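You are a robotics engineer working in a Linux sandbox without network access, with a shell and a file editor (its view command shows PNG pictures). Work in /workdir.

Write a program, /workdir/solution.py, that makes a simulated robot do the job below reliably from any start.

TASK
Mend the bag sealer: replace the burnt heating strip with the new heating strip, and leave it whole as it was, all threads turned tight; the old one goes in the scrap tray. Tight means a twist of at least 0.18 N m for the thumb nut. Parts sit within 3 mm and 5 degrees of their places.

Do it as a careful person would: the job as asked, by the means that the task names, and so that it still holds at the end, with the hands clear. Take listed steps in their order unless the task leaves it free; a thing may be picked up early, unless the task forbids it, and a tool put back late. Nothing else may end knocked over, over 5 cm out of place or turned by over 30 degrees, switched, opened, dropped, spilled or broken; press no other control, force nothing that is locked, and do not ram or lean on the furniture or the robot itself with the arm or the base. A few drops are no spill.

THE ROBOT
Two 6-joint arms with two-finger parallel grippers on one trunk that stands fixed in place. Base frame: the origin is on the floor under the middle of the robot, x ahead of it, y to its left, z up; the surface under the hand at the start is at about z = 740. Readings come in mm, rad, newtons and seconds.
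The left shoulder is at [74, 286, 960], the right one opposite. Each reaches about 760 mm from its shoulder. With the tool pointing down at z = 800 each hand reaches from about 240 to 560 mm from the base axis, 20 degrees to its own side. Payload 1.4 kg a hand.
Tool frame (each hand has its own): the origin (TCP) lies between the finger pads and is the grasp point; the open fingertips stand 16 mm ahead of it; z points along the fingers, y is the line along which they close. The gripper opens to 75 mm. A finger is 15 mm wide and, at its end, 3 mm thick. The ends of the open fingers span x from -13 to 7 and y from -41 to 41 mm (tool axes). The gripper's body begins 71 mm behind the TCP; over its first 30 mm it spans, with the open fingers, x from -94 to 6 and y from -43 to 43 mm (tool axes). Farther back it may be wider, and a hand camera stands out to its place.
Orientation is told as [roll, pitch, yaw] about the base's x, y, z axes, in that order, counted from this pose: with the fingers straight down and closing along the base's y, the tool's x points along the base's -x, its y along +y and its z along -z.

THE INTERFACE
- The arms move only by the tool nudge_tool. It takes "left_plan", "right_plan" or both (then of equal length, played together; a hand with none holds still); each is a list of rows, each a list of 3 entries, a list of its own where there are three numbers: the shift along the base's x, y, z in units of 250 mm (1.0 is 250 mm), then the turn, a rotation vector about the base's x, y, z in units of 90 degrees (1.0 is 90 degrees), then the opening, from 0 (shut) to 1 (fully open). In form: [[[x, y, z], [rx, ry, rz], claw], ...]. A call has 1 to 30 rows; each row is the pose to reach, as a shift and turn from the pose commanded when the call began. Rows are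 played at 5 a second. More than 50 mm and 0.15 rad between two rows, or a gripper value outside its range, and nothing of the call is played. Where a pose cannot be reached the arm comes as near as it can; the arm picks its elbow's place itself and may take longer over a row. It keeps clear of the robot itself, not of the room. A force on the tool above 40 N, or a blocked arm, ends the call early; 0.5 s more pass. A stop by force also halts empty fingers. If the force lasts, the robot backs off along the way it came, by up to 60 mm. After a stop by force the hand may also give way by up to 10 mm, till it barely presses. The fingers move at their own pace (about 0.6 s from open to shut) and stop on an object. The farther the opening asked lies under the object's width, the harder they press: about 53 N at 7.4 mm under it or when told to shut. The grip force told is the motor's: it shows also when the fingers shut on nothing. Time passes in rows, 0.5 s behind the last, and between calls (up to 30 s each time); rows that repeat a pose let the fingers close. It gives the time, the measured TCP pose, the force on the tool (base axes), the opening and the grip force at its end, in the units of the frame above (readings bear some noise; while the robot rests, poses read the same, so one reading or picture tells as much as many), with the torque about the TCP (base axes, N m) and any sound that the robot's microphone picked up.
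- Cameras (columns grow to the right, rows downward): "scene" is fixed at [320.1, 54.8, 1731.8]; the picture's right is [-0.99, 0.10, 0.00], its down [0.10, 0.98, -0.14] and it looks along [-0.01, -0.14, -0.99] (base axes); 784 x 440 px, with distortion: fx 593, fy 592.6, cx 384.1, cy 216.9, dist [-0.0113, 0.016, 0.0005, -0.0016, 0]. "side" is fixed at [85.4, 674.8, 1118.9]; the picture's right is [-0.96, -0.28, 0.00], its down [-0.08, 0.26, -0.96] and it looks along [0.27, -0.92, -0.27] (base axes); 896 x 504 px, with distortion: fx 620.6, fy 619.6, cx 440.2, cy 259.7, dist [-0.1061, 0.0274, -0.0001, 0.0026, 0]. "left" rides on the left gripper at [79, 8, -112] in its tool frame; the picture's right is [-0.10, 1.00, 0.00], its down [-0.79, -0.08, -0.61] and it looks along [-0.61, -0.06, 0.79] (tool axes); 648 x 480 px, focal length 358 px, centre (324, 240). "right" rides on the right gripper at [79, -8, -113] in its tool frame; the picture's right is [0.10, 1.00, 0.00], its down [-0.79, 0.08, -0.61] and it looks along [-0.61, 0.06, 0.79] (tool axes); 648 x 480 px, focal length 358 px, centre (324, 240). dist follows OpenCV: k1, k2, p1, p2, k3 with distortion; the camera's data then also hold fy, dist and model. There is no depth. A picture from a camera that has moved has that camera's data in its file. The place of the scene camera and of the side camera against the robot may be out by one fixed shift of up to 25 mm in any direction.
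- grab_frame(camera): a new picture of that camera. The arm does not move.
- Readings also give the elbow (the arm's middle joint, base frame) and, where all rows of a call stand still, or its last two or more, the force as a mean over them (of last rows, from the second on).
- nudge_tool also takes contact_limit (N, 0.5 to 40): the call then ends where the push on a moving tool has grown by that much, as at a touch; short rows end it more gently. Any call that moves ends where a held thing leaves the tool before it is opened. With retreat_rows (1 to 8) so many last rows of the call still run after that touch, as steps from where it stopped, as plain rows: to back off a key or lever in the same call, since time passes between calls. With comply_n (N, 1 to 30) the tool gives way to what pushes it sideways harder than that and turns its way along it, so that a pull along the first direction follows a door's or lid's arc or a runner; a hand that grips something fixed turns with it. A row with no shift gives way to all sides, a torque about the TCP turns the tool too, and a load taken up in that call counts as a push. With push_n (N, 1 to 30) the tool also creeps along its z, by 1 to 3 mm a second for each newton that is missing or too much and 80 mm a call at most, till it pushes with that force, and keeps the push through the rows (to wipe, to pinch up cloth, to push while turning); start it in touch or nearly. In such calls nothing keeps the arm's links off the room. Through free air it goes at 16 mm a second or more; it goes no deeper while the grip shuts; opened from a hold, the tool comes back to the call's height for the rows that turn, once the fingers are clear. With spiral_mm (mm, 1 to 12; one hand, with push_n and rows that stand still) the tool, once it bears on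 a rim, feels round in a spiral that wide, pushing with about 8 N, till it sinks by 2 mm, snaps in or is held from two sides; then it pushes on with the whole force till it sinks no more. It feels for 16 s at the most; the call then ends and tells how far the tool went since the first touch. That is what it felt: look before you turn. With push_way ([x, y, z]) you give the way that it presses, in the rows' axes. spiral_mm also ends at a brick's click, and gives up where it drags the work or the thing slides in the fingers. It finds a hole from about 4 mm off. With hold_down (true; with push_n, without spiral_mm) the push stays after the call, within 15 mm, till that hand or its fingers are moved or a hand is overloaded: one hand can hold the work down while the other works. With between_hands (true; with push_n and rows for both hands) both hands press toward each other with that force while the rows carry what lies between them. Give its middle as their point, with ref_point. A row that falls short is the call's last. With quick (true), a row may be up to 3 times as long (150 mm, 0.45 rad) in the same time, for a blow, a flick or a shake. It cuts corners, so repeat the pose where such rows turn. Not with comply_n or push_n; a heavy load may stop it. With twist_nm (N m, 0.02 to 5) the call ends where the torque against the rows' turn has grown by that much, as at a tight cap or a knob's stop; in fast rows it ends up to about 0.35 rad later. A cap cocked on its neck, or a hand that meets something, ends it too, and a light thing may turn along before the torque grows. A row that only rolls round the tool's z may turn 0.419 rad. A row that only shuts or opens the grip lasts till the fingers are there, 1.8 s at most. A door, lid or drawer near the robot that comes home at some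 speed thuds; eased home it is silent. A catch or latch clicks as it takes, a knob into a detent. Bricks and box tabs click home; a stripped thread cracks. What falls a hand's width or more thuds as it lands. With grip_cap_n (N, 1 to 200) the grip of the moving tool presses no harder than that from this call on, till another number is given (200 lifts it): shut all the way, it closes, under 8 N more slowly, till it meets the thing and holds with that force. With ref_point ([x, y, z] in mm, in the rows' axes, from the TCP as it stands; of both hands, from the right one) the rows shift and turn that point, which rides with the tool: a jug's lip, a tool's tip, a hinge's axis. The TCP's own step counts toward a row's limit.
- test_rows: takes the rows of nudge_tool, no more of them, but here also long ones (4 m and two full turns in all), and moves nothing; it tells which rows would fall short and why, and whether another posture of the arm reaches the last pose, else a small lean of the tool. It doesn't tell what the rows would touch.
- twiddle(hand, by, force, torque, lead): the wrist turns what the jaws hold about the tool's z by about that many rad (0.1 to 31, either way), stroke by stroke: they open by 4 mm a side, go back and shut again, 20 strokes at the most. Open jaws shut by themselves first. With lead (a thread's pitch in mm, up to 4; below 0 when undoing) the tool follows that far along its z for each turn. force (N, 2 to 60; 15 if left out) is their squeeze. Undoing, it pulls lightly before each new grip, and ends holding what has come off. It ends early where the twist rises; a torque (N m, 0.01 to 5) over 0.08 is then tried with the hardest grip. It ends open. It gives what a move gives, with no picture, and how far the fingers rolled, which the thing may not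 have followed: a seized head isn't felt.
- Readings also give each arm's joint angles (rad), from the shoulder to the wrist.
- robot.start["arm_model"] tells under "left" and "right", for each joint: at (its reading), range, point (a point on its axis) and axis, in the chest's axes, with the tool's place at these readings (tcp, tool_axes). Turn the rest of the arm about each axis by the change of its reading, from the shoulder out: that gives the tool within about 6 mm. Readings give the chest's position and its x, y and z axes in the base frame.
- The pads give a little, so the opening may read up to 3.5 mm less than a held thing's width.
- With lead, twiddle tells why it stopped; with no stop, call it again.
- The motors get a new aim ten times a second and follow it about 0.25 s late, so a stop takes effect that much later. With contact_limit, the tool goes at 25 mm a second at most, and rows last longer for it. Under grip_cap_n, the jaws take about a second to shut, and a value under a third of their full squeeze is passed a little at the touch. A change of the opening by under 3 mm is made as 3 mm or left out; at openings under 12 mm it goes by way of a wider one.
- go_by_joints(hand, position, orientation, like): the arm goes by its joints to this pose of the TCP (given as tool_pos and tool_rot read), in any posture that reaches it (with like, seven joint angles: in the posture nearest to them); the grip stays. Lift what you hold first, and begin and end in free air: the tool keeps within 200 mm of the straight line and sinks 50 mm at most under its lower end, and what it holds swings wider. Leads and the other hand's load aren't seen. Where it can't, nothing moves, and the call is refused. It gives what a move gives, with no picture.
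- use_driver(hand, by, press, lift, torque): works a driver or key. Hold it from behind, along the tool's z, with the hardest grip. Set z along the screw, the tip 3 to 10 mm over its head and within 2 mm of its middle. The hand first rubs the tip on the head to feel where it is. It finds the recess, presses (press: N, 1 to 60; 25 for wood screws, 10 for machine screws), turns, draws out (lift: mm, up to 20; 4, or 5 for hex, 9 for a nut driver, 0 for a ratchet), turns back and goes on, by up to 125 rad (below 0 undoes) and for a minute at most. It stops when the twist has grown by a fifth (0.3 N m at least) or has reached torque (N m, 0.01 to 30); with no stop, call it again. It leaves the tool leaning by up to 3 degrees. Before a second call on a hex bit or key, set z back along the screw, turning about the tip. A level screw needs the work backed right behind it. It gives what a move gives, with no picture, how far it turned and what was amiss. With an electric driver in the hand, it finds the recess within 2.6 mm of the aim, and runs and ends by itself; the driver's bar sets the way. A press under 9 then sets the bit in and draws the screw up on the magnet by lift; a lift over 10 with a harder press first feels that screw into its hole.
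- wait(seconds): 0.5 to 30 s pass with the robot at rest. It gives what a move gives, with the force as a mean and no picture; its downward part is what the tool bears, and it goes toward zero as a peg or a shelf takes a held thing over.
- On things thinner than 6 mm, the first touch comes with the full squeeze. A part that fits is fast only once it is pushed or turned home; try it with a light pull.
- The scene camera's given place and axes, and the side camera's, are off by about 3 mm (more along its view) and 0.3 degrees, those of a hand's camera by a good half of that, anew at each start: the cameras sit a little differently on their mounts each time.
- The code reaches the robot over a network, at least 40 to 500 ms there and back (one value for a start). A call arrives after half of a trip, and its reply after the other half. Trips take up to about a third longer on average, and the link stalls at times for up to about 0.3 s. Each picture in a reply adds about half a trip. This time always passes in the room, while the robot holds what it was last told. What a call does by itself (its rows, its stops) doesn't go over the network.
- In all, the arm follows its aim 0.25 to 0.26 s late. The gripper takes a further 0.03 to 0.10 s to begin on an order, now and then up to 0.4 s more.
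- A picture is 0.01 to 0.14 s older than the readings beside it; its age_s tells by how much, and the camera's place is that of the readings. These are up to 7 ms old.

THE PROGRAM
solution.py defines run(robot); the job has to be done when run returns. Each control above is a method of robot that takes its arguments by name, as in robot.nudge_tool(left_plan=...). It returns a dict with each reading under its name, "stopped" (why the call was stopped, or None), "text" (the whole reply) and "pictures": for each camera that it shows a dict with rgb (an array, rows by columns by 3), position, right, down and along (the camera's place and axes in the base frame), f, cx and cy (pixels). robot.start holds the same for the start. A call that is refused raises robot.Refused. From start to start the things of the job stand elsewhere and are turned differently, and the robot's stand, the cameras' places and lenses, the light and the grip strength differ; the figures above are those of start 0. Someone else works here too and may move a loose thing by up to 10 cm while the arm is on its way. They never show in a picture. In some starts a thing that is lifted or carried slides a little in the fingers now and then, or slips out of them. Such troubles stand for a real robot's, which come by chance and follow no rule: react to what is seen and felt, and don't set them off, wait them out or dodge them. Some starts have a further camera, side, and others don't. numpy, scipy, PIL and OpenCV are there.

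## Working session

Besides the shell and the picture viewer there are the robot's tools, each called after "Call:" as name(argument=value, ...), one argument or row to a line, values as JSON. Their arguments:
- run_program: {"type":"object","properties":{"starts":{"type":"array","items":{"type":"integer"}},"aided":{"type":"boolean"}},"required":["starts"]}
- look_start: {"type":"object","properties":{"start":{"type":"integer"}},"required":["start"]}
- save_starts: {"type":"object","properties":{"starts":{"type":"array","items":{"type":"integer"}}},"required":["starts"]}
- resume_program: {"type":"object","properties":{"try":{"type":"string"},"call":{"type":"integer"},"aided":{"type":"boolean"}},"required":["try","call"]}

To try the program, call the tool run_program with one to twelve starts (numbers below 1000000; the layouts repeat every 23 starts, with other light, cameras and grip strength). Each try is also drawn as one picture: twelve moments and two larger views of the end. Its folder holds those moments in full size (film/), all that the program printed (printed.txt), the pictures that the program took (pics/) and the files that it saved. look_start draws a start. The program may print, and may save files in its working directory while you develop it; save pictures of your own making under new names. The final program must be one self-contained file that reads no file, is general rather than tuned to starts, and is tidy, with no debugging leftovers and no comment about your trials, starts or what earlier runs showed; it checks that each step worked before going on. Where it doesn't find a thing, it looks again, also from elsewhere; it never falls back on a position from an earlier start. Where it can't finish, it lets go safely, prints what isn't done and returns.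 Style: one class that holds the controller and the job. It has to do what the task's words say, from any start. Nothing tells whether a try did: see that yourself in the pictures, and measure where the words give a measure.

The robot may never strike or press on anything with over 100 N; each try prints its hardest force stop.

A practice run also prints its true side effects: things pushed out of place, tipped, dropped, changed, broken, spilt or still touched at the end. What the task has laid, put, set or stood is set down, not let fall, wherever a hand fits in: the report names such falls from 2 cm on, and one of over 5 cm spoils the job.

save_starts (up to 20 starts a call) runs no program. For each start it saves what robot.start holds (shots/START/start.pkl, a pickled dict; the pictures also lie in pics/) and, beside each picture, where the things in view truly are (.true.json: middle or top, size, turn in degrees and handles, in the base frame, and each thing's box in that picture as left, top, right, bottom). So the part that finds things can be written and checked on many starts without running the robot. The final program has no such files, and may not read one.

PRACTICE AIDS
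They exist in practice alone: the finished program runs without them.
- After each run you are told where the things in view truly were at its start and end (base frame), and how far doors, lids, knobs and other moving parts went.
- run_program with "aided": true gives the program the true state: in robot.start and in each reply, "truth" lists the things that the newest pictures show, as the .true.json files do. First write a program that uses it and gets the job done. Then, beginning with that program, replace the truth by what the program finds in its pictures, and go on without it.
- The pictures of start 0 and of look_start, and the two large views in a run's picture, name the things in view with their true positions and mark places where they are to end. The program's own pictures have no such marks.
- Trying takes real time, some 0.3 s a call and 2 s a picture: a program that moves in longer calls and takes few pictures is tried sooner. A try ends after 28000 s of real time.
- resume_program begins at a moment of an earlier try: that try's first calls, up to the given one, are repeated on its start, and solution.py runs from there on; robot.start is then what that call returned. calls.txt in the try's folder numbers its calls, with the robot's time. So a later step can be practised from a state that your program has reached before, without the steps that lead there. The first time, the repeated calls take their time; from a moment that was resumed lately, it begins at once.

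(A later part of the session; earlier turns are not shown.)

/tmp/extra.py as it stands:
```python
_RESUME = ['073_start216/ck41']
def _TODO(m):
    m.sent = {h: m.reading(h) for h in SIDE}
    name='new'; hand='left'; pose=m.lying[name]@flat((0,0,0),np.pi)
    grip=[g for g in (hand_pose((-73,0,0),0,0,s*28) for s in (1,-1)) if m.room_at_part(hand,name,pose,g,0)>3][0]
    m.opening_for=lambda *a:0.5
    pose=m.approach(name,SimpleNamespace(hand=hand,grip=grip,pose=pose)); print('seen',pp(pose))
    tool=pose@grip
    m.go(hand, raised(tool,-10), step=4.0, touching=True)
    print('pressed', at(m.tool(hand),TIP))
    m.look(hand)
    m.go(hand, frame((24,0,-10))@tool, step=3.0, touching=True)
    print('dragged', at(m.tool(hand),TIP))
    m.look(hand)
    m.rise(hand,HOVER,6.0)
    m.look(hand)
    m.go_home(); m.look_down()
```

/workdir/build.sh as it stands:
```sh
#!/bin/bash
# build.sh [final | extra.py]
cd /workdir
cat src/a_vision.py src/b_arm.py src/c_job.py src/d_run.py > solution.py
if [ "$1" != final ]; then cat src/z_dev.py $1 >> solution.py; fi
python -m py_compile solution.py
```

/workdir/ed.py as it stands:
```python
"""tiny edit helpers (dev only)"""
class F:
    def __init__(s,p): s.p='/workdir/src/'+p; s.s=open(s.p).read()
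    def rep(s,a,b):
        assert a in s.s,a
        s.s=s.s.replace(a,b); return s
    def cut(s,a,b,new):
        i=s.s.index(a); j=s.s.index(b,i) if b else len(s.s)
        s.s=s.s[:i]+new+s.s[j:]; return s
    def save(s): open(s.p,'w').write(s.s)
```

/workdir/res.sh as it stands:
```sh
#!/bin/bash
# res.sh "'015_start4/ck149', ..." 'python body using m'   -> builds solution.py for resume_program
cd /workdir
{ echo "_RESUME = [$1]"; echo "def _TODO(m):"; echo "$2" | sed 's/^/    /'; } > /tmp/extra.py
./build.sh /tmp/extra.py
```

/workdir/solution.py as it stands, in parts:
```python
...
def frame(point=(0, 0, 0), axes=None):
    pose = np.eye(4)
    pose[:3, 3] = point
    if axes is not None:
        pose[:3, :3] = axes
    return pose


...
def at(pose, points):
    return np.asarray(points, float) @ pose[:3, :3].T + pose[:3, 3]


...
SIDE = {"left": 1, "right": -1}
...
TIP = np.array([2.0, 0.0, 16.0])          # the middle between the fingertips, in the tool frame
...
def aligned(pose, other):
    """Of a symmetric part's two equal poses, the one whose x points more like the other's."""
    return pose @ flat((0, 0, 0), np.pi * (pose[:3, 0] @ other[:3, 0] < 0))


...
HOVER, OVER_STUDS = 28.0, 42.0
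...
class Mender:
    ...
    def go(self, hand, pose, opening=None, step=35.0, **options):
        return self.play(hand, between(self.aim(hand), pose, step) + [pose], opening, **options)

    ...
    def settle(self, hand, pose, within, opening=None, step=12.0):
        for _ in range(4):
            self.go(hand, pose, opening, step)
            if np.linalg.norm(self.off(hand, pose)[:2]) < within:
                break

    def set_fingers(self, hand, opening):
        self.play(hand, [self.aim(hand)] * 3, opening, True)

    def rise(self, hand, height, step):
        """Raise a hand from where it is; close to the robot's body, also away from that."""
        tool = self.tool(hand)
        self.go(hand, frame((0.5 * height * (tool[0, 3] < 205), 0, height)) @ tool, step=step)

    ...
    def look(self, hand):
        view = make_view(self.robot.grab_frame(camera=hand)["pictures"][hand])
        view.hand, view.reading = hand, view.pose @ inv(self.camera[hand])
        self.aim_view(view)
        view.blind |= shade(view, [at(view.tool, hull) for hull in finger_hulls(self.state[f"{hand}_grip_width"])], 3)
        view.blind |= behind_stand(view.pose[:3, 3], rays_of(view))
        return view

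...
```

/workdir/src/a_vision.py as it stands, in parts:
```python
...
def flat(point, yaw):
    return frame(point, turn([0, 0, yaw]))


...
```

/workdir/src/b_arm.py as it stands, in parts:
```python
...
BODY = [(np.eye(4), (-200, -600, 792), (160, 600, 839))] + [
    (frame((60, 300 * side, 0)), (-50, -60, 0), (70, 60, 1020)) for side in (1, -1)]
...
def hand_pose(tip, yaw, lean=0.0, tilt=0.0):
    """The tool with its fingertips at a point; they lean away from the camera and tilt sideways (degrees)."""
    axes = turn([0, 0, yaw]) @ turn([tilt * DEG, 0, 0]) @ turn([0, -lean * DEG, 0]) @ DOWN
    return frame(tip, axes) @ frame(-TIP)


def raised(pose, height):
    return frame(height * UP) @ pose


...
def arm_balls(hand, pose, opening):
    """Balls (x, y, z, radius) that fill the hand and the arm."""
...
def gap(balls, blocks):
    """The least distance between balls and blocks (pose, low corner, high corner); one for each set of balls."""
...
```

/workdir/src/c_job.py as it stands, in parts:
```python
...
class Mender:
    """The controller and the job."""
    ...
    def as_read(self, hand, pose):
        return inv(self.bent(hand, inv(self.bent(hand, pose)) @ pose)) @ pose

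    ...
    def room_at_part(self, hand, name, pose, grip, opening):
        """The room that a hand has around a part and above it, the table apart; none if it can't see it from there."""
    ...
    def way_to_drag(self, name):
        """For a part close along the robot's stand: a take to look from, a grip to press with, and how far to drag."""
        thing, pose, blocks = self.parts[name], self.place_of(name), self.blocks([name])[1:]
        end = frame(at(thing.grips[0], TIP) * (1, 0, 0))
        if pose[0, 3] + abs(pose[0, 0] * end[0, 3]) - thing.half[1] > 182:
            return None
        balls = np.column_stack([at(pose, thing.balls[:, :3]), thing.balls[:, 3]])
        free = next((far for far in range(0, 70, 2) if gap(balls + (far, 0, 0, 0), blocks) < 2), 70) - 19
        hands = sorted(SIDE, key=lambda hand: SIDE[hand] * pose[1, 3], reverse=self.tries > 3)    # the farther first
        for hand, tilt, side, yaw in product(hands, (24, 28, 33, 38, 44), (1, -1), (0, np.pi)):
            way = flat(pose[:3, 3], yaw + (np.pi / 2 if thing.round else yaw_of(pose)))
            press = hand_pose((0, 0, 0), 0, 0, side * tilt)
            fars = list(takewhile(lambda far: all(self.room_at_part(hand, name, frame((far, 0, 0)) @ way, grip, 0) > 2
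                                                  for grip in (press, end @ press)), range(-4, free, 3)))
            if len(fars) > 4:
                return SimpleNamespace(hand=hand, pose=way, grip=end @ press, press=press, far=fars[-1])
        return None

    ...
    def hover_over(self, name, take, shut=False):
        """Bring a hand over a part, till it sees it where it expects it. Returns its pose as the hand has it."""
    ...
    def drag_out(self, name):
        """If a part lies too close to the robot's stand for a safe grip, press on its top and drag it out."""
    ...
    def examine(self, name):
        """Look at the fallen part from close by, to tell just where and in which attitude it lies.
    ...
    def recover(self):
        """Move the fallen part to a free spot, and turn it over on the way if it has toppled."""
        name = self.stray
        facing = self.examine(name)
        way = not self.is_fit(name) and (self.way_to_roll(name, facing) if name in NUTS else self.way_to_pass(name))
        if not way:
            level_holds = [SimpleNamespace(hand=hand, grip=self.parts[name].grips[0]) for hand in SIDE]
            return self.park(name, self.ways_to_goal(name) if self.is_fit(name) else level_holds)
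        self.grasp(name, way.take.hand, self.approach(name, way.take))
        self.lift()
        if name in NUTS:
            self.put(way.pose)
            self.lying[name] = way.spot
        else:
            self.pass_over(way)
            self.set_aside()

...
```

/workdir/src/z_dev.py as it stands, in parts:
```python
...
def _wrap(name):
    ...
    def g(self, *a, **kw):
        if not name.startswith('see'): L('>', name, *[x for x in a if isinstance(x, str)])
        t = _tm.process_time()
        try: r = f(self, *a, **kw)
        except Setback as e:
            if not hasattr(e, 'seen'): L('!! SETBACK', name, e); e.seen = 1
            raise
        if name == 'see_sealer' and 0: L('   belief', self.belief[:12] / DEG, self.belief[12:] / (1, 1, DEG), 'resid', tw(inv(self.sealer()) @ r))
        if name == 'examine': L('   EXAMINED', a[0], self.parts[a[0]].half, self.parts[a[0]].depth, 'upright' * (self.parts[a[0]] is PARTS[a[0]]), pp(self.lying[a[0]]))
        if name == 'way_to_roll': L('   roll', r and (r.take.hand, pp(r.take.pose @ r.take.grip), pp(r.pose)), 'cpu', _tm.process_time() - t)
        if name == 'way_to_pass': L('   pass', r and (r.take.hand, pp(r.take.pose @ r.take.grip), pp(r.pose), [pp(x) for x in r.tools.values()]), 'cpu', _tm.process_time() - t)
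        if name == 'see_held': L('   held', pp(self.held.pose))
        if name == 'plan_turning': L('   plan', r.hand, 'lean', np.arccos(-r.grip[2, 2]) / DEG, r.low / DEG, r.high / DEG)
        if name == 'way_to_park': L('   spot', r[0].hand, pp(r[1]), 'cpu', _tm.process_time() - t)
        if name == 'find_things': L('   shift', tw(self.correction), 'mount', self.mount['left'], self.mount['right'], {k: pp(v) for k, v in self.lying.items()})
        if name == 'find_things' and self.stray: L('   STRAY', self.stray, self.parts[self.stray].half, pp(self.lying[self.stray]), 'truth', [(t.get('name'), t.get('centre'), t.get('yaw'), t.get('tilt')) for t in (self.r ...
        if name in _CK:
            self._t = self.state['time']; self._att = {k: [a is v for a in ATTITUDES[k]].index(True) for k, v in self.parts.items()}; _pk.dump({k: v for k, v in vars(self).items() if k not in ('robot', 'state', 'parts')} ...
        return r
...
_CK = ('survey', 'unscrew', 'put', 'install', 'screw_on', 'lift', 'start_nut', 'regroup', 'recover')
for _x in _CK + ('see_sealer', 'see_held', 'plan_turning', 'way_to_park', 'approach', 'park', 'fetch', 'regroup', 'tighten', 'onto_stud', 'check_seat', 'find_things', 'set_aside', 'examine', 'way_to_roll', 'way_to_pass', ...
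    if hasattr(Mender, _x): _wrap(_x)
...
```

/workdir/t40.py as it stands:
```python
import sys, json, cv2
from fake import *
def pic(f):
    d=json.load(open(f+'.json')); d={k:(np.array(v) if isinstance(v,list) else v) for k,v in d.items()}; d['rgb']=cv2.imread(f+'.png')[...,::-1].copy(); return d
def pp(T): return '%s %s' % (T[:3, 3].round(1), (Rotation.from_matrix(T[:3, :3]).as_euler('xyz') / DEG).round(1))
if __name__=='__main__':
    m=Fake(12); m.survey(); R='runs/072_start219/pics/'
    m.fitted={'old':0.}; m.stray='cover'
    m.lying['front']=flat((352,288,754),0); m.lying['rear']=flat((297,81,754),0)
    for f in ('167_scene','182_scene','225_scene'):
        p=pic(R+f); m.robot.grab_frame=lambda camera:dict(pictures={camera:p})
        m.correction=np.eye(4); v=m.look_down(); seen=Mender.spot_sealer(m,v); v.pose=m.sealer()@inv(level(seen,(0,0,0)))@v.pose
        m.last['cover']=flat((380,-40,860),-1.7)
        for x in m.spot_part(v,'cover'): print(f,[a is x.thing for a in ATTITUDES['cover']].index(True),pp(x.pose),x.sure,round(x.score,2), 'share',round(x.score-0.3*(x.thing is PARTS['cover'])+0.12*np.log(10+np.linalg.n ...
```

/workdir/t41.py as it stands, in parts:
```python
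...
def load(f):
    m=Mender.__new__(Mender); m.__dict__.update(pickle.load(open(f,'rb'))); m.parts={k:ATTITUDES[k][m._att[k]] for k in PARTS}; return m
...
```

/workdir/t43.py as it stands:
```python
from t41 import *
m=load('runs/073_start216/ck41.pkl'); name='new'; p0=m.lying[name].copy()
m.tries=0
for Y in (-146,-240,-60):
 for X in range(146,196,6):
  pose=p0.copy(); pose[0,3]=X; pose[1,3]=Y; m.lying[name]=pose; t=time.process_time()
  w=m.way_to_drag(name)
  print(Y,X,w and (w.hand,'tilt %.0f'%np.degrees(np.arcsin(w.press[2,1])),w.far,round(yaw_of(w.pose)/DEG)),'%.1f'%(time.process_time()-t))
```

```bash
cd /workdir && cat > t45.py <<'EOF'
from t41 import *
m=load('runs/073_start216/ck41.pkl'); name='new'; p0=m.lying[name].copy()
for X in (146,150,154,158,162,166):
  pose=p0.copy(); pose[0,3]=X
  for hand,k,sd,lean in (('right',0,1,0),('left',1,-1,20)):
    out=[]
    for tilt in (24,28,33,38,44,50):
        way=pose@flat((0,0,0),np.pi*k); r=[]
        for x in (0,-73):
            g=hand_pose((x,0,0),0,lean,sd*tilt); r.append(m.room_at_part(hand,name,way,g,0))
        out.append('%d:%4.0f%4.0f'%(tilt,*r))
    print(X,hand[0],' | '.join(out))
g=hand_pose((0,0,0),0,0,38); pose=p0.copy(); pose[0,3]=154
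for h in (0,28):
    T=m.as_read('right',raised(pose@g,h)); b=arm_balls('right',T,0); print(h,np.array([gap(x[None],BODY) for x in b[:-5]]).round(), (T-raised(pose@g,h))[:3,3])
EOF
python3 t45.py
```

```text
146 r 24: -50 -50 | 28: -14 -50 | 33: -10 -50 | 38: -50 -50 | 44: -50 -50 | 50: -50 -50
146 l 24: -21 -21 | 28: -17 -16 | 33: -12 -11 | 38:  -8  -7 | 44: -50  -2 | 50: -50 -50
150 r 24: -15 -17 | 28: -10 -12 | 33:  -6  -8 | 38:  -1  -4 | 44:  -3  -6 | 50:  -0 -50
150 l 24: -17 -17 | 28: -13 -12 | 33:  -8  -7 | 38:  -4  -3 | 44:  -5  -4 | 50:  -2  -1
154 r 24: -11 -13 | 28:  -6  -8 | 33:  -2  -4 | 38:  -2  -4 | 44:  15  -2 | 50:   8   8
154 l 24: -13 -13 | 28:  -9  -8 | 33:  -4  -3 | 38:  -4  -3 | 44:  -2  -1 | 50:  -2  -1
158 r 24:  -7  -9 | 28:  -2  -4 | 33:  -0  -0 | 38:  21  -0 | 44:  14  14 | 50:   8   8
158 l 24:  -9  -9 | 28:  -5  -4 | 33:  -2  -1 | 38:  -2  -1 | 44:  -2  -1 | 50:  -2  -1
162 r 24:  -3  -5 | 28:  29  -0 | 33:  24  24 | 38:  20  19 | 44:  14  14 | 50:   8   8
162 l 24:  -5  -5 | 28:  -1  -0 | 33:  -1  -1 | 38:  -1  -1 | 44:  -1  -0 | 50:  -0   5
166 r 24:  30  -1 | 28:  26  26 | 33:  22  21 | 38:  18  17 | 44:  12  12 | 50:   7   7
166 l 24:  -1  -1 | 28:  25  26 | 33:  21  22 | 38:  17  18 | 44:  12  12 | 50:   6   6
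0 [ 32.   9.  12.   3.  12.   6.  16.  24.  12.  16.  29.  16.  16.  23.
  20.  39.  37.  33.  59.  63.  37.  58.  35.  80. 100.] [-1.40641094 -0.72924965  2.47633676]
28 [  4.  -2.   4.   3.  12.   8.  16.  24.  28.  30.   1.   4.   7.  21.
  20.  39.  37.  34.  59.  63.  47.  67.  44.  95. 109.] [-1.34430625 -0.67200199  2.58490934]
```

```bash
cd /workdir && python3 - <<'EOF'
from ed import F
F('c_job.py').rep('''        for hand, tilt, side, yaw in product(hands, (24, 28, 33, 38, 44), (1, -1), (0, np.pi)):
''','''        for hand, tilt, lean, side, yaw in product(hands, (24, 28, 33, 38, 44, 50), (0, 20), (1, -1), (0, np.pi)):
''').rep('''hand_pose((0, 0, 0), 0, 0, side * tilt)''','''hand_pose((0, 0, 0), 0, lean, side * tilt)''').rep('''range(-4, free, 3)))
            if len(fars) > 4:''','''range(-2, free, 3)))
            if len(fars) > 3:''').rep('''        name = self.stray
        facing = self.examine(name)
''','''        name = self.stray
        self.drag_out(name)
        facing = self.examine(name)
''').save()
EOF
sed -i "s/_CK + ('see_sealer',/_CK + ('drag_out', 'way_to_drag', 'see_sealer',/" src/z_dev.py
sed -i "s/^        if name == 'see_held': L/        if name == 'way_to_drag' and r: L('   DRAG', r.hand, pp(r.pose), pp(r.press), r.far)\n&/" src/z_dev.py
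python3 t43.py | tr '\n' ';'
cat > x_ready.py <<'EOF'
_steps = Mender.steps_left
Mender.steps_left = lambda self: [s for s in _steps(self) if s[0].startswith(('find the', 'lay the new', 'pick up'))]
EOF
./build.sh x_ready.py; awk 'length>120 {print FILENAME": "FNR}' src/[a-d]*.py
```

```text
-146 146 None 0.0;-146 152 None 0.0;-146 158 ('right', 'tilt 44', 34, 89) 0.1;-146 164 ('right', 'tilt 33', 28, 89) 0.1;-146 170 ('left', 'tilt -24', 22, -91) 0.0;-146 176 ('left', 'tilt -24', 16, -91) 0.0;-146 182 ('left', 'tilt -24', 10, -91) 0.0;-146 188 None 0.0;-146 194 None 0.0;-240 146 None 0.0;-240 152 None 0.0;-240 158 ('right', 'tilt -50', 13, -91) 0.1;-240 164 ('right', 'tilt -28', 25, -91) 0.1;-240 170 ('right', 'tilt 28', 19, 89) 0.0;-240 176 ('right', 'tilt 24', 13, 89) 0.0;-240 182 ('right', 'tilt 24', 7, 89) 0.0;-240 188 None 0.0;-240 194 None 0.0;-60 146 None 0.0;-60 152 None 0.0;-60 158 ('right', 'tilt 44', 34, 89) 0.1;-60 164 ('right', 'tilt 33', 28, 89) 0.1;-60 170 ('left', 'tilt -24', 22, -91) 0.0;-60 176 ('left', 'tilt -24', 16, -91) 0.0;-60 182 ('left', 'tilt -24', 10, -91) 0.0;-60 188 None 0.0;-60 194 None 0.0;
```

Call:
run_program(
  starts=[46009,46032,46055,46078,46101,46124,46147,46170],
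)

```text
start 46009: the program ran to its end; ended at 72 s after 46 calls; force stops 0; side effects: none; picture: runs/078_start46009/film.png
truly, at the start (base frame, mm): bag sealer middle [434.0, -133.0, 803.0], turned -99.0 degrees; new heating strip middle [178.0, -143.0, 744.0], turned 90.0 degrees; strip cover middle [443.0, -106.0, 823.0], turned -99.0 degrees; thumb nut middle [460.0, 0.0, 836.0], turned -99.0 degrees; thumb nut middle [425.0, -213.0, 836.0], turned -99.0 degrees; scrap tray top [326.0, 144.0, 744.0], turned -178.0 degrees; spares tray middle [271.0, -161.0, 748.0], turned -92.0 degrees; sealer arm middle [394.0, -405.0, 958.0], turned to 140.0 degrees (shut 0.0, open 140.0); scrap tray middle [326.0, 144.0, 748.0], turned -178.0 degrees; bag sealer leaflet middle [676.0, -97.0, 873.0], turned -81.0 degrees
truly, at the end (base frame, mm): bag sealer middle [434.0, -133.0, 803.0], turned -99.0 degrees; new heating strip middle [272.0, -154.0, 748.0], turned 81.0 degrees; strip cover middle [443.0, -106.0, 823.0], turned -99.0 degrees; thumb nut middle [460.0, 0.0, 836.0], turned -99.0 degrees; thumb nut middle [425.0, -213.0, 836.0], turned -99.0 degrees; scrap tray top [326.0, 144.0, 744.0], turned -178.0 degrees; sealer arm middle [394.0, -405.0, 958.0], turned to 140.0 degrees (shut 0.0, open 140.0); spares tray middle [271.0, -161.0, 748.0], turned -92.0 degrees; scrap tray middle [326.0, 144.0, 748.0], turned -178.0 degrees
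truly, parts that move: sealer arm turns from 0 (shut) to 140 (open) degrees: 140 at the start, 140 to 140 on the way, 140 at the end
The sealer is mended.
cpu 16

start 46032: the program ran to its end; ended at 600 s after 333 calls; force stops 0; side effects: none; picture: runs/078_start46032/film.png
truly, at the start (base frame, mm): bag sealer middle [434.0, -133.0, 803.0], turned -99.0 degrees; new heating strip middle [178.0, -143.0, 744.0], turned 90.0 degrees; strip cover middle [443.0, -106.0, 823.0], turned -99.0 degrees; thumb nut middle [460.0, 0.0, 836.0], turned -99.0 degrees; thumb nut middle [425.0, -213.0, 836.0], turned -99.0 degrees; scrap tray top [326.0, 144.0, 744.0], turned -178.0 degrees; sealer arm middle [394.0, -405.0, 958.0], turned to 140.0 degrees (shut 0.0, open 140.0); scrap tray middle [326.0, 144.0, 748.0], turned -178.0 degrees; spares tray middle [271.0, -161.0, 748.0], turned -92.0 degrees; bag sealer leaflet middle [676.0, -97.0, 873.0], turned -81.0 degrees
truly, at the end (base frame, mm): bag sealer middle [434.0, -133.0, 803.0], turned -99.0 degrees; new heating strip middle [173.0, -144.0, 747.0], turned 92.0 degrees; strip cover middle [443.0, -106.0, 823.0], turned -99.0 degrees; thumb nut middle [460.0, 0.0, 836.0], turned -99.0 degrees; thumb nut middle [425.0, -213.0, 836.0], turned -99.0 degrees; scrap tray top [326.0, 144.0, 744.0], turned -178.0 degrees; sealer arm middle [394.0, -405.0, 958.0], turned to 140.0 degrees (shut 0.0, open 140.0); spares tray middle [271.0, -161.0, 748.0], turned -92.0 degrees; scrap tray middle [326.0, 144.0, 748.0], turned -178.0 degrees
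truly, parts that move: sealer arm turns from 0 (shut) to 140 (open) degrees: 140 at the start, 140 to 140 on the way, 140 at the end
Setback: the fingers missed the new strip.
Setback: the new strip isn't to be seen.
Setback: the new strip isn't where it was.
Setback: the left arm was stopped on its way.
Setback: the new strip isn't to be seen.
Setback: the new strip isn't where it was.
Setback: the new strip isn't to be seen.
Setback: the new strip isn't to be seen.
Not done: .
cpu 198

start 46055: the program ran to its end; ended at 107 s after 61 calls; force stops 0; side effects: none; picture: runs/078_start46055/film.png
truly, at the start (base frame, mm): bag sealer middle [434.0, -133.0, 803.0], turned -99.0 degrees; new heating strip middle [179.0, -143.0, 744.0], turned 90.0 degrees; strip cover middle [443.0, -106.0, 823.0], turned -99.0 degrees; thumb nut middle [460.0, 1.0, 836.0], turned -99.0 degrees; thumb nut middle [426.0, -213.0, 836.0], turned -99.0 degrees; scrap tray top [326.0, 144.0, 744.0], turned -178.0 degrees; sealer arm middle [394.0, -404.0, 958.0], turned to 140.0 degrees (shut 0.0, open 140.0); scrap tray middle [326.0, 144.0, 748.0], turned -178.0 degrees; spares tray middle [271.0, -161.0, 748.0], turned -92.0 degrees; bag sealer leaflet middle [676.0, -96.0, 873.0], turned -81.0 degrees
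truly, at the end (base frame, mm): bag sealer middle [434.0, -133.0, 803.0], turned -99.0 degrees; new heating strip middle [275.0, -157.0, 748.0], turned 81.0 degrees; strip cover middle [443.0, -106.0, 823.0], turned -99.0 degrees; thumb nut middle [460.0, 1.0, 836.0], turned -99.0 degrees; thumb nut middle [426.0, -213.0, 836.0], turned -99.0 degrees; scrap tray top [326.0, 144.0, 744.0], turned -178.0 degrees; sealer arm middle [394.0, -404.0, 958.0], turned to 140.0 degrees (shut 0.0, open 140.0); spares tray middle [271.0, -161.0, 748.0], turned -92.0 degrees; scrap tray middle [326.0, 144.0, 748.0], turned -178.0 degrees
truly, parts that move: sealer arm turns from 0 (shut) to 140 (open) degrees: 140 at the start, 140 to 140 on the way, 140 at the end
The sealer is mended.
cpu 20

start 46078: the program ran to its end; ended at 72 s after 46 calls; force stops 0; side effects: none; picture: runs/078_start46078/film.png
truly, at the start (base frame, mm): bag sealer middle [434.0, -133.0, 803.0], turned -99.0 degrees; new heating strip middle [179.0, -143.0, 744.0], turned 90.0 degrees; strip cover middle [443.0, -106.0, 823.0], turned -99.0 degrees; thumb nut middle [460.0, 1.0, 836.0], turned -99.0 degrees; thumb nut middle [426.0, -213.0, 836.0], turned -99.0 degrees; scrap tray top [326.0, 144.0, 744.0], turned -178.0 degrees; sealer arm middle [394.0, -404.0, 958.0], turned to 140.0 degrees (shut 0.0, open 140.0); scrap tray middle [326.0, 144.0, 748.0], turned -178.0 degrees; spares tray middle [271.0, -161.0, 748.0], turned -92.0 degrees
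truly, at the end (base frame, mm): bag sealer middle [434.0, -133.0, 803.0], turned -99.0 degrees; new heating strip middle [270.0, -156.0, 748.0], turned 81.0 degrees; strip cover middle [443.0, -106.0, 823.0], turned -99.0 degrees; thumb nut middle [460.0, 1.0, 836.0], turned -99.0 degrees; thumb nut middle [426.0, -213.0, 836.0], turned -99.0 degrees; scrap tray top [326.0, 144.0, 744.0], turned -178.0 degrees; sealer arm middle [394.0, -404.0, 958.0], turned to 140.0 degrees (shut 0.0, open 140.0); spares tray middle [271.0, -161.0, 748.0], turned -92.0 degrees; scrap tray middle [326.0, 144.0, 748.0], turned -178.0 degrees
truly, parts that move: sealer arm turns from 0 (shut) to 140 (open) degrees: 140 at the start, 140 to 140 on the way, 140 at the end
The sealer is mended.
cpu 17

start 46101: the program ran to its end; ended at 70 s after 47 calls; force stops 0; side effects: none; picture: runs/078_start46101/film.png
truly, at the start (base frame, mm): bag sealer middle [434.0, -133.0, 803.0], turned -99.0 degrees; new heating strip middle [178.0, -143.0, 744.0], turned 90.0 degrees; strip cover middle [443.0, -106.0, 823.0], turned -99.0 degrees; thumb nut middle [460.0, 0.0, 836.0], turned -99.0 degrees; thumb nut middle [425.0, -213.0, 836.0], turned -99.0 degrees; scrap tray top [326.0, 144.0, 744.0], turned -178.0 degrees; sealer arm middle [394.0, -405.0, 958.0], turned to 140.0 degrees (shut 0.0, open 140.0); spares tray middle [271.0, -161.0, 748.0], turned -92.0 degrees; scrap tray middle [326.0, 144.0, 748.0], turned -178.0 degrees; bag sealer leaflet middle [676.0, -97.0, 873.0], turned -81.0 degrees
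truly, at the end (base frame, mm): bag sealer middle [434.0, -133.0, 803.0], turned -99.0 degrees; new heating strip middle [267.0, -156.0, 748.0], turned 80.0 degrees; strip cover middle [443.0, -106.0, 823.0], turned -99.0 degrees; thumb nut middle [460.0, 0.0, 836.0], turned -99.0 degrees; thumb nut middle [425.0, -213.0, 836.0], turned -99.0 degrees; scrap tray top [326.0, 144.0, 744.0], turned -178.0 degrees; sealer arm middle [394.0, -405.0, 958.0], turned to 140.0 degrees (shut 0.0, open 140.0); spares tray middle [271.0, -161.0, 748.0], turned -92.0 degrees; scrap tray middle [326.0, 144.0, 748.0], turned -178.0 degrees
truly, parts that move: sealer arm turns from 0 (shut) to 140 (open) degrees: 140 at the start, 140 to 140 on the way, 140 at the end
The sealer is mended.
cpu 17

start 46124: the program ran to its end; ended at 80 s after 48 calls; force stops 0; side effects: none; picture: runs/078_start46124/film.png
truly, at the start (base frame, mm): bag sealer middle [434.0, -133.0, 803.0], turned -99.0 degrees; new heating strip middle [178.0, -143.0, 744.0], turned 90.0 degrees; strip cover middle [443.0, -106.0, 823.0], turned -99.0 degrees; thumb nut middle [460.0, 0.0, 836.0], turned -99.0 degrees; thumb nut middle [425.0, -213.0, 836.0], turned -99.0 degrees; scrap tray top [326.0, 144.0, 744.0], turned -178.0 degrees; sealer arm middle [394.0, -405.0, 958.0], turned to 140.0 degrees (shut 0.0, open 140.0); spares tray middle [271.0, -161.0, 748.0], turned -92.0 degrees; scrap tray middle [326.0, 144.0, 748.0], turned -178.0 degrees; bag sealer leaflet middle [676.0, -97.0, 873.0], turned -81.0 degrees
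truly, at the end (base frame, mm): bag sealer middle [434.0, -133.0, 803.0], turned -99.0 degrees; new heating strip middle [274.0, -157.0, 748.0], turned 81.0 degrees; strip cover middle [443.0, -106.0, 823.0], turned -99.0 degrees; thumb nut middle [460.0, 0.0, 836.0], turned -99.0 degrees; thumb nut middle [425.0, -213.0, 836.0], turned -99.0 degrees; scrap tray top [326.0, 144.0, 744.0], turned -178.0 degrees; sealer arm middle [394.0, -405.0, 958.0], turned to 140.0 degrees (shut 0.0, open 140.0); spares tray middle [271.0, -161.0, 748.0], turned -92.0 degrees; scrap tray middle [326.0, 144.0, 748.0], turned -178.0 degrees
truly, parts that move: sealer arm turns from 0 (shut) to 140 (open) degrees: 140 at the start, 140 to 140 on the way, 140 at the end
The sealer is mended.
cpu 17

start 46147: the program ran to its end; ended at 319 s after 192 calls; force stops 0; side effects: none; picture: runs/078_start46147/film.png
truly, at the start (base frame, mm): bag sealer middle [434.0, -133.0, 803.0], turned -99.0 degrees; new heating strip middle [179.0, -143.0, 744.0], turned 90.0 degrees; strip cover middle [443.0, -106.0, 823.0], turned -99.0 degrees; thumb nut middle [460.0, 1.0, 836.0], turned -99.0 degrees; thumb nut middle [426.0, -213.0, 836.0], turned -99.0 degrees; scrap tray top [326.0, 144.0, 744.0], turned -178.0 degrees; sealer arm middle [394.0, -404.0, 958.0], turned to 140.0 degrees (shut 0.0, open 140.0); scrap tray middle [326.0, 144.0, 748.0], turned -178.0 degrees; spares tray middle [271.0, -161.0, 748.0], turned -92.0 degrees; bag sealer leaflet middle [676.0, -96.0, 873.0], turned -81.0 degrees
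truly, at the end (base frame, mm): bag sealer middle [434.0, -133.0, 803.0], turned -99.0 degrees; new heating strip middle [270.0, -143.0, 748.0], turned 96.0 degrees; strip cover middle [443.0, -106.0, 823.0], turned -99.0 degrees; thumb nut middle [460.0, 1.0, 836.0], turned -99.0 degrees; thumb nut middle [426.0, -213.0, 836.0], turned -99.0 degrees; scrap tray top [326.0, 144.0, 744.0], turned -178.0 degrees; sealer arm middle [394.0, -404.0, 958.0], turned to 140.0 degrees (shut 0.0, open 140.0); spares tray middle [271.0, -161.0, 748.0], turned -92.0 degrees; scrap tray middle [326.0, 144.0, 748.0], turned -178.0 degrees
truly, parts that move: sealer arm turns from 0 (shut) to 140 (open) degrees: 140 at the start, 140 to 140 on the way, 140 at the end
Setback: the left arm was stopped on its way.
Setback: the left arm was stopped on its way.
Setback: the left arm was stopped on its way.
Setback: the left arm was stopped on its way.
Setback: the left arm was stopped on its way.
The sealer is mended.
cpu 44

start 46170: the program ran to its end; ended at 112 s after 60 calls; force stops 0; side effects: none; picture: runs/078_start46170/film.png
truly, at the start (base frame, mm): bag sealer middle [434.0, -133.0, 803.0], turned -99.0 degrees; new heating strip middle [178.0, -143.0, 744.0], turned 90.0 degrees; strip cover middle [443.0, -106.0, 823.0], turned -99.0 degrees; thumb nut middle [460.0, 0.0, 836.0], turned -99.0 degrees; thumb nut middle [425.0, -213.0, 836.0], turned -99.0 degrees; scrap tray top [326.0, 144.0, 744.0], turned -178.0 degrees; spares tray middle [271.0, -161.0, 748.0], turned -92.0 degrees; sealer arm middle [394.0, -405.0, 958.0], turned to 140.0 degrees (shut 0.0, open 140.0); scrap tray middle [326.0, 144.0, 748.0], turned -178.0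 degrees; bag sealer leaflet middle [676.0, -97.0, 873.0], turned -81.0 degrees
truly, at the end (base frame, mm): bag sealer middle [434.0, -133.0, 803.0], turned -99.0 degrees; new heating strip middle [271.0, -156.0, 748.0], turned 80.0 degrees; strip cover middle [443.0, -106.0, 823.0], turned -99.0 degrees; thumb nut middle [460.0, 0.0, 836.0], turned -99.0 degrees; thumb nut middle [425.0, -213.0, 836.0], turned -99.0 degrees; scrap tray top [326.0, 144.0, 744.0], turned -178.0 degrees; sealer arm middle [394.0, -405.0, 958.0], turned to 140.0 degrees (shut 0.0, open 140.0); spares tray middle [271.0, -161.0, 748.0], turned -92.0 degrees; scrap tray middle [326.0, 144.0, 748.0], turned -178.0 degrees
truly, parts that move: sealer arm turns from 0 (shut) to 140 (open) degrees: 140 at the start, 140 to 140 on the way, 140 at the end
The sealer is mended.
cpu 20
```

```bash
cd /workdir; for s in 009 032 055 078 101 124 147 170; do echo "== $s"; grep -h "shift\|DRAG" runs/078_start46$s/log.txt | sed "s/.*'spares': '\[\([ 0-9.]*\).*'new': /sp \1 new /" | head -3 | cut -c1-140; sed -n '/> approach new/,/> lift\|SETBACK/p' runs/078_start46$s/log.txt | sed -n '1,/> lift\|SETBACK/p' | grep nudge | sed -n '2p;$p' | sed 's/.*nudge//' | cut -c1-150; done; grep -h "out of reach" runs/078_start46147/log.txt | cut -c1-300 | head -3
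```

```text
== 009
sp  272.  new '[ 179.7 -141.1  749. ] [ 0.   0.  90.7]'}
sp  272.  new '[ 273.1 -154.5  753. ] [ 0.  -0.  80.9]'}
 r n14 d[ -52.2  125.9 -201.6] r[20.1 17.6 88.7]  -> [184.2, -212.5, 789.6] F[-0.1, 0.3, 0.0] M[0.02, -0.01, 0.0] w24.9 0N 
 r n3 d[ 0. -0. -0.] r[-0. -0. -0.]  -> [184.1, -209.6, 760.2] F[2.6, 2.1, 12.5] M[0.05, 0.02, 0.03] w14.3 48N 
== 032
sp  276.  new '[ 181.9 -142.   749. ] [ 0.  -0.  90.4]'}
sp  276.  new '[ 170.6 -146.1  749. ] [-0.  -0.  92.5]'}
sp  276.  new '[ 170.6 -146.2  749. ] [ 0.  -0.  92.5]'}
 r n14 d[ -47.2  125.3 -202.6] r[19.8 17.3 88.9]  -> [189.5, -215.9, 789.5] F[-1.2, -0.4, 0.3] M[0.0, -0.02, -0.04] w25.0 0N 
 r n3 d[ 0. -0.  0.] r[-0.  0. -0.]  -> [179.4, -212.2, 759.9] F[0.0, 0.9, 6.6] M[0.17, -0.02, 0.19] w8.2 52N 
== 055
sp  272.  new '[ 177.9 -138.9  749. ] [ 0.  -0.  90.3]'}
  36.3 #22    DRAG left [ 177.9 -138.9  749. ] [  0.    0.  -89.7] [-3.6  6.4 14.4] [-154.6   18.2 -171.6] 7
sp  272.  new '[ 181.3 -139.7  749. ] [ -0.    0.  -89.7]'}
 r n14 d[ -50.3  129.  -203.5] r[17.1 14.6 88.8]  -> [185.8, -213.9, 789.2] F[-0.3, 0.4, 1.3] M[-0.05, -0.01, 0.01] w25.1 0N 
 r n3 d[-0. -0. -0.] r[-0.  0. -0.]  -> [184.6, -214.4, 760.0] F[0.6, 0.3, 5.2] M[0.05, -0.02, 0.03] w14.2 48N 
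== 078
sp  276.  new '[ 182.3 -139.8  749. ] [ 0.  -0.  90.5]'}
sp  276.  new '[ 272.5 -153.1  753. ] [ 0.  -0.  80.7]'}
 r n14 d[ -49.   127.2 -202.2] r[19.9 18.  88.7]  -> [185.8, -211.7, 789.0] F[0.5, 0.2, 0.6] M[-0.02, 0.0, 0.03] w25.2 0N 
 r n3 d[0. 0. 0.] r[-0. -0. -0.]  -> [181.5, -211.5, 760.6] F[1.1, 0.0, 7.1] M[0.05, -0.06, 0.01] w14.4 49N 
== 101
sp  272.  new '[ 181.  -140.7  749. ] [ 0.  -0.  90.1]'}
sp  272.  new '[ 269.4 -154.   753. ] [ 0.  -0.  80.1]'}
 r n14 d[ -53.   125.9 -202.7] r[19.4 17.6 88.4]  -> [182.6, -213.6, 787.9] F[-0.2, -0.9, 0.5] M[-0.01, 0.0, 0.0] w24.8 0N 
 r n3 d[0. 0. 0.] r[ 0.  0. -0.]  -> [181.6, -212.5, 760.8] F[1.1, 1.6, 7.6] M[0.07, -0.09, 0.01] w14.4 52N 
== 124
sp  268.  new '[ 176.3 -139.   749. ] [ 0.  -0.  90.2]'}
sp  268.  new '[ 271.5 -153.2  753. ] [ 0.   0.  80.3]'}
 r n14 d[ -56.4  132.1 -203.6] r[19.6 17.8 88.5]  -> [182.1, -208.0, 787.0] F[0.6, -1.3, 0.0] M[-0.05, 0.02, 0.01] w24.8 0N 
 r n3 d[-0. -0. -0.] r[-0.  0. -0.]  -> [181.7, -215.6, 760.8] F[0.3, -0.8, 4.9] M[0.02, -0.04, 0.02] w14.4 52N 
== 147
sp  272.  new '[ 181.  -140.2  749. ] [ 0.  -0.  90.7]'}
sp  272.  new '[ 180.8 -143.5  749. ] [ 0.  -0.  90.7]'}
sp  272.  new '[ 180.8 -140.4  749. ] [ 0.  -0.  90.7]'}
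 l n22 d[ -50.3 -466.  -200.4] r[ -23.5   14.5 -110.1]  -> [185.7, -62.8, 867.9] F[0.4, -0.9, 0.8] M[0.0, -0.02, 0.01] w25.4 0N ["left hand out of rea
 l n22 d[ -50.3 -466.  -200.4] r[ -23.5   14.5 -110.1]  -> [185.7, -62.8, 867.9] F[0.4, -0.9, 0.8] M[0.0, -0.02, 0.01] w25.4 0N ["left hand out of rea
== 170
sp  276.  new '[ 181.4 -139.   749. ] [ 0.  -0.  90.1]'}
  37.7 #22    DRAG left [ 181.4 -139.   749. ] [  0.    0.  -89.9] [-3.6  6.4 14.4] [-154.6   18.2 -171.6] 7
sp  276.  new '[ 181.4 -139.2  749. ] [ -0.    0.  -89.9]'}
 r n14 d[ -50.7  129.9 -202.6] r[20.1 18.  88.3]  -> [184.8, -211.7, 788.7] F[0.0, -0.8, 0.4] M[-0.04, 0.0, 0.03] w25.2 0N 
 r n3 d[ 0. -0.  0.] r[-0.  0. -0.]  -> [183.8, -214.1, 760.5] F[2.5, 1.8, 10.7] M[0.03, -0.07, 0.05] w14.4 52N 
  48.0 #24   nudge l n22 d[ -50.3 -466.  -200.4] r[ -23.5   14.5 -110.1]  -> [185.7, -62.8, 867.9] F[0.4, -0.9, 0.8] M[0.0, -0.02, 0.01] w25.4 0N ["left hand out of reach, approached as far as the arm can: row 19 (row 19: the arm would meet the robot's body; short by 18.0 mm and 0.0 rad)"]
  67.9 #33   nudge l n22 d[ -48.  -468.4 -199.7] r[ -23.4   14.4 -110.3]  -> [182.8, -66.6, 870.0] F[0.0, 0.2, 0.0] M[0.01, 0.02, -0.02] w25.4 0N ["left hand out of reach, approached as far as the arm can: row 19 (row 19: the arm would meet the robot's body; short by 23.0 mm and 0.0 rad)"]
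 122.6 #67   nudge l n22 d[ -51.9 -465.2 -195.4] r[ -23.7   14.3 -110.6]  -> [181.6, -64.3, 870.0] F[0.1, -0.7, 0.1] M[-0.01, -0.01, 0.03] w24.7 0N ["left hand out of reach, approached as far as the arm can: row 19 (row 19: the arm would meet the robot's body; short by 17.0 mm and 0.0 rad)"]
```

```bash
cd /workdir && sed -n '/> approach new/,/SETBACK/p' runs/078_start46032/log.txt | sed -n '1,/SETBACK/p' | cut -c1-170; sed -n '/> drag_out new/,/> find_things/p' runs/078_start46055/log.txt | head -16 | cut -c1-170
```

```text
  33.5 #22 > approach new
  40.1 #23   nudge r n3 d[-0. -0.  0.] r[ 0.  0. -0.]  -> [233.5, -338.3, 991.4] F[0.3, -1.2, -0.5] M[0.0, 0.0, -0.01] w25.0 0N 
  43.6 #24   nudge r n14 d[ -47.2  125.3 -202.6] r[19.8 17.3 88.9]  -> [189.5, -215.9, 789.5] F[-1.2, -0.4, 0.3] M[0.0, -0.02, -0.04] w25.0 0N 
  43.6 #25   locate 13 new_strip_model span 8 share 0.89 vis 0.69 chg [0.86 4.36 0.98 0.04 0.06 0.29] sd [0.26 0.38 0.79 0.53 0.47 0.23]
  45.3 #26   nudge r n3 d[ -7.5   3.5 -14.9] r[0.2 0.  0.3]  -> [183.5, -209.6, 775.4] F[-0.4, 0.1, 0.9] M[0.0, 0.0, 0.04] w25.0 0N 
  46.4 #27   nudge r n2 d[-0.8 -1.5 -0.4] r[-0.6  0.  -0.4]  -> [181.2, -210.3, 774.5] F[-0.1, -0.3, 0.2] M[0.0, 0.01, 0.0] w25.0 0N 
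  47.5 #28   nudge r n2 d[ 0.3 -0.9  0. ] r[0.2 0.1 0.2]  -> [182.1, -211.7, 774.4] F[0.0, -0.4, 0.2] M[0.03, 0.03, -0.05] w25.0 0N 
  49.2 #29   nudge r n5 d[ -0.1  -0.3 -13.9] r[0.1 0.1 0.3] {'contact_limit': 15} -> [182.5, -211.4, 762.7] F[0.1, -0.2, 3.0] M[0.0, -0.03, -0.02] w25.0 0N 
  50.2 #30   nudge r n2 d[-0.  -0.  -2.1] r[ 0. -0. -0.] {'contact_limit': 15} -> [182.6, -211.5, 762.5] F[0.7, 0.9, 6.0] M[-0.02, -0.1, 0.04] w24.6 0N 
  51.3 #31   nudge r n2 d[-0.  -0.  -1.9] r[ 0. -0. -0.] {'contact_limit': 15} -> [182.9, -211.7, 762.4] F[0.5, 2.0, 7.3] M[-0.02, -0.12, 0.04] w24.6 0N 
  52.4 #32   nudge r n2 d[-0. -0. -1.] r[-0.  0. -0.]  -> [183.7, -211.4, 761.8] F[2.4, 0.5, 8.7] M[-0.01, -0.07, 0.03] w21.4 0N 
  53.5 #33   nudge r n2 d[-0. -0. -1.] r[-0.  0. -0.]  -> [182.8, -211.2, 761.2] F[2.2, 2.2, 6.9] M[0.04, 0.03, 0.02] w18.7 1N 
  54.5 #34   nudge r n2 d[-0. -0. -1.] r[-0.  0. -0.]  -> [178.6, -211.7, 760.5] F[1.5, 0.7, 8.9] M[0.06, -0.05, 0.04] w15.2 0N 
  55.6 #35   nudge r n2 d[-0. -0. -1.] r[-0.  0. -0.]  -> [179.0, -212.4, 760.0] F[0.4, 1.2, 8.5] M[-0.06, -0.04, 0.03] w12.1 0N 
  57.1 #36   nudge r n3 d[ 0. -0.  0.] r[-0.  0. -0.]  -> [179.4, -212.2, 759.9] F[0.0, 0.9, 6.6] M[0.17, -0.02, 0.19] w8.2 52N 
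  57.1 #36 !! SETBACK park the fingers missed the new strip
  36.3 #22 > drag_out new
  36.3 #22 > way_to_drag new
  36.3 #22    DRAG left [ 177.9 -138.9  749. ] [  0.    0.  -89.7] [-3.6  6.4 14.4] [-154.6   18.2 -171.6] 7
  42.9 #23   nudge l n3 d[0. 0. 0.] r[-0. -0. -0.]  -> [231.7, 396.2, 992.0] F[0.2, 0.3, -0.7] M[0.0, -0.05, -0.02] w0.0 38N 
  48.0 #24   nudge l n21 d[ -50.5 -461.3 -196.2] r[ -35.4   -5.1 -105.6]  -> [185.0, -64.2, 800.6] F[0.0, 0.0, -0.2] M[0.04, 0.02, 0.0] w0.0 38N 
  48.0 #25   locate 13 new_strip_model span 8 share 0.93 vis 0.36 chg [ 1.97 -2.62  0.41  0.27 -0.26 -0.15] sd [0.55 0.31 0.7  0.53 0.53 0.24]
  50.2 #26   nudge l n4 d[ -5.7 -75.6  -4.4] r[0.4 0.6 0.1]  -> [178.1, -140.5, 795.3] F[-1.0, 1.7, 0.4] M[0.0, -0.02, -0.01] w0.0 37N 
  51.6 #27   nudge l n3 d[  1.2   0.6 -17.1] r[ 0.5 -0.2  0.1]  -> [180.1, -140.2, 778.6] F[-0.6, 0.8, -0.5] M[-0.02, 0.01, 0.01] w0.0 38N 
  53.8 #28   nudge l n7 d[ -0.4   0.1 -20.3] r[-0.2 -0.3 -0.5]  -> [179.2, -140.9, 769.5] F[0.4, 1.9, 4.9] M[0.04, 0.02, 0.0] w0.0 38N 
  56.0 #29   nudge l n7 d[17.1 -0.  -0. ] r[-0.1 -0.   0. ]  -> [187.2, -141.5, 769.5] F[-1.5, 1.6, 2.9] M[0.04, 0.03, -0.05] w0.0 38N 
  57.1 #30   nudge l n2 d[-9.3 -1.5 16.4] r[-0.1  2.3 -0.2]  -> [185.8, -141.3, 773.3] F[-0.6, 0.8, -0.2] M[-0.06, 0.0, -0.02] w0.0 38N 
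  58.8 #31   nudge l n4 d[12.6  0.2 26.8] r[ 0.4  0.3 -0.1]  -> [199.1, -141.1, 795.3] F[1.7, -1.9, -1.3] M[0.02, 0.03, 0.03] w0.0 38N 
  58.8 #31 > find_things
```

```bash
cd /workdir && sed -n '/> drag_out new/,/> lift/p' runs/078_start46170/log.txt | grep -v sealer_model | head -24 | cut -c1-170; grep -h "new_strip_model span 8" runs/078_start46055/log.txt | cut -c1-120
cat > x_drag.py <<'EOF'
def _tr(m,hand):
    m.look(hand); t=[t for t in m.robot.truth if t.get('name','').startswith('new')][0]; return np.round(t['centre'],1), t.get('yaw')
def _drag(m,hand,x,lean,tilt,press,d):
    name='new'; pose=aligned(m.lying[name],flat((0,0,0),np.pi/2*(-SIDE[hand])))
    g=hand_pose((x,0,0),0,lean,-SIDE[hand]*tilt)
    m.set_fingers(hand,0)
    tool=m.hover_over(name,SimpleNamespace(hand=hand,pose=pose,grip=frame((-73-x,0,0))@g),True)@g
    t0=_tr(m,hand)
    m.go(hand,raised(tool,HOVER)); m.settle(hand,raised(tool,10),1.8)
    m.go(hand,raised(tool,-press),step=4.0,touching=True); a=at(m.tool(hand),TIP); f=m.state[hand+'_force']
    m.go(hand,frame((d,0,-press))@tool,step=3.0,touching=True); b=at(m.tool(hand),TIP); t1=_tr(m,hand)
    m.go(hand,raised(m.tool(hand),5),touching=True); m.rise(hand,HOVER,10.0); t2=_tr(m,hand)
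    print(hand,x,lean,tilt,press,d,'tip',a.round(1),(b-a).round(1),f,'strip',t0,t1,t2)
    m.lying[name]=flat((*t2[0][:2],749),np.radians(t2[1]))
EOF
./res.sh "'078_start46170/ck22'" "m.sent = {h: m.reading(h) for h in SIDE}
_drag(m,'left',0,20,24,10,18)
_drag(m,'left',0,20,24,10,-18)
_drag(m,'right',0,0,24,10,18)
_drag(m,'right',0,0,24,10,-15)
_drag(m,'right',0,0,24,6,18)"; cat x_drag.py >> solution.py
```

```text
  37.7 #22 > drag_out new
  37.7 #22 > way_to_drag new
  37.7 #22    DRAG left [ 181.4 -139.   749. ] [  0.    0.  -89.9] [-3.6  6.4 14.4] [-154.6   18.2 -171.6] 7
  44.4 #23   nudge l n3 d[-0. -0. -0.] r[-0. -0. -0.]  -> [233.3, 392.3, 991.5] F[0.4, 0.0, 0.2] M[-0.04, -0.01, 0.03] w0.0 40N 
  49.6 #24   nudge l n21 d[ -49.6 -454.9 -194.9] r[ -35.8   -5.2 -104.6]  -> [183.5, -62.5, 797.6] F[-0.9, 0.7, -0.4] M[0.0, 0.04, 0.0] w0.0 40N 
  49.6 #25   locate 13 new_strip_model span 8 share 0.89 vis 0.34 chg [ 5.68 -3.12 -1.45  0.33 -0.3  -0.05] sd [0.57 0.29 0.7  0.54 0.54 0.24]
  51.9 #26   nudge l n4 d[ -2.8 -79.   -2.6] r[ 0.6  0.4 -0.4]  -> [181.4, -140.4, 794.7] F[-0.3, 0.8, 1.3] M[0.02, 0.0, -0.02] w0.0 40N 
  53.3 #27   nudge l n3 d[ -0.6  -1.1 -17.7] r[ 0.3 -0.1  0.1]  -> [181.1, -143.0, 779.5] F[0.5, 0.6, 0.3] M[0.01, -0.02, -0.01] w0.0 40N 
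  55.6 #28   nudge l n7 d[ -0.1   0.7 -21.4] r[ 0.3 -0.   0.2]  -> [180.4, -143.3, 769.8] F[1.0, 0.0, 4.0] M[0.02, 0.02, 0.03] w0.0 40N 
  57.9 #29   nudge l n7 d[17.1 -0.1  0. ] r[-0.1 -0.   0. ]  -> [184.9, -142.2, 769.2] F[-2.1, 1.5, 4.8] M[0.04, 0.04, -0.03] w0.0 40N 
  59.1 #30   nudge l n2 d[-13.   -0.5  17.2] r[0.7 2.9 0.2]  -> [182.9, -141.2, 771.7] F[0.6, -0.4, -0.3] M[0.02, 0.0, 0.01] w0.0 40N 
  60.8 #31   nudge l n4 d[12.   1.  25.5] r[0.7 0.4 0.3]  -> [193.6, -139.3, 793.2] F[0.3, 0.2, 0.2] M[0.04, -0.02, 0.02] w0.0 40N 
  60.8 #31 > find_things
  66.1 #32   nudge l n22 d[ 38.4 534.6 196. ] r[ 37.2   0.1 103.5]  -> [235.7, 394.6, 993.2] F[0.5, -0.5, 0.4] M[-0.01, -0.01, 0.02] w0.0 40N 
  66.1 #35   locate 15 new_strip_model span 6 share 0.87 vis 1.0 chg [ 0.85  1.14 -0.02  0.   -0.    0.06] sd [0.43 0.2  0.5  0.1  0.1  0.12]
  66.1 #35   locate 16 new_strip_model span 6 share 0.11 vis 1.0 chg [-0.53  1.28 -0.    0.    0.    1.72] sd [1.77 0.25 0.5  0.1  0.1  0.2 ]
  66.1 #35   locate 17 new_strip_model span 6 share 0.22 vis 1.0 chg [ 4.73 -2.43 -0.01  0.   -0.    2.33] sd [0.71 0.3  0.5  0.1  0.1  0.22]
  66.1 #35    shift [-2.4  17.98  7.51  0.    0.   -0.34] mount [-2.47  0.27  3.02] [ 0.81  0.22 -2.35] {'spares': '[ 276. -160.  744.] [ 0.  0. 88.]', 'scrap': '[332. 14
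  66.1 #35 > way_to_park new
  66.1 #35    spot right [ 270. -155.  753.] [ 0.   0.  80.4] cpu 0.6
  66.1 #35 > approach new
  73.5 #36   nudge r n3 d[ 0. -0.  0.] r[ 0.  0. -0.]  -> [235.5, -340.6, 991.8] F[0.1, 1.4, 0.2] M[0.0, 0.0, -0.03] w25.2 0N 
  77.2 #37   nudge r n14 d[ -50.7  129.9 -202.6] r[20.1 18.  88.3]  -> [184.8, -211.7, 788.7] F[0.0, -0.8, 0.4] M[-0.04, 0.0, 0.03] w25.2 0N 
  77.2 #38   locate 18 new_strip_model span 8 share 0.91 vis 0.61 chg [-5.55  3.86 -0.42 -0.02  0.16  0.51] sd [0.21 0.36 0.79 0.54 0.49 0.23]
  48.0 #25   locate 13 new_strip_model span 8 share 0.93 vis 0.36 chg [ 1.97 -2.62  0.41  0.27 -0.26 -0.15] sd [0.55 0.3
  74.5 #38   locate 18 new_strip_model span 8 share 0.92 vis 0.64 chg [-6.34  3.36  1.19 -0.06  0.34  0.27] sd [0.19 0.2
  76.2 #40   locate 19 new_strip_model span 8 share 0.92 vis 0.58 chg [-0.3   0.24  0.33 -0.09  0.31  0.02] sd [0.19 0.2
```

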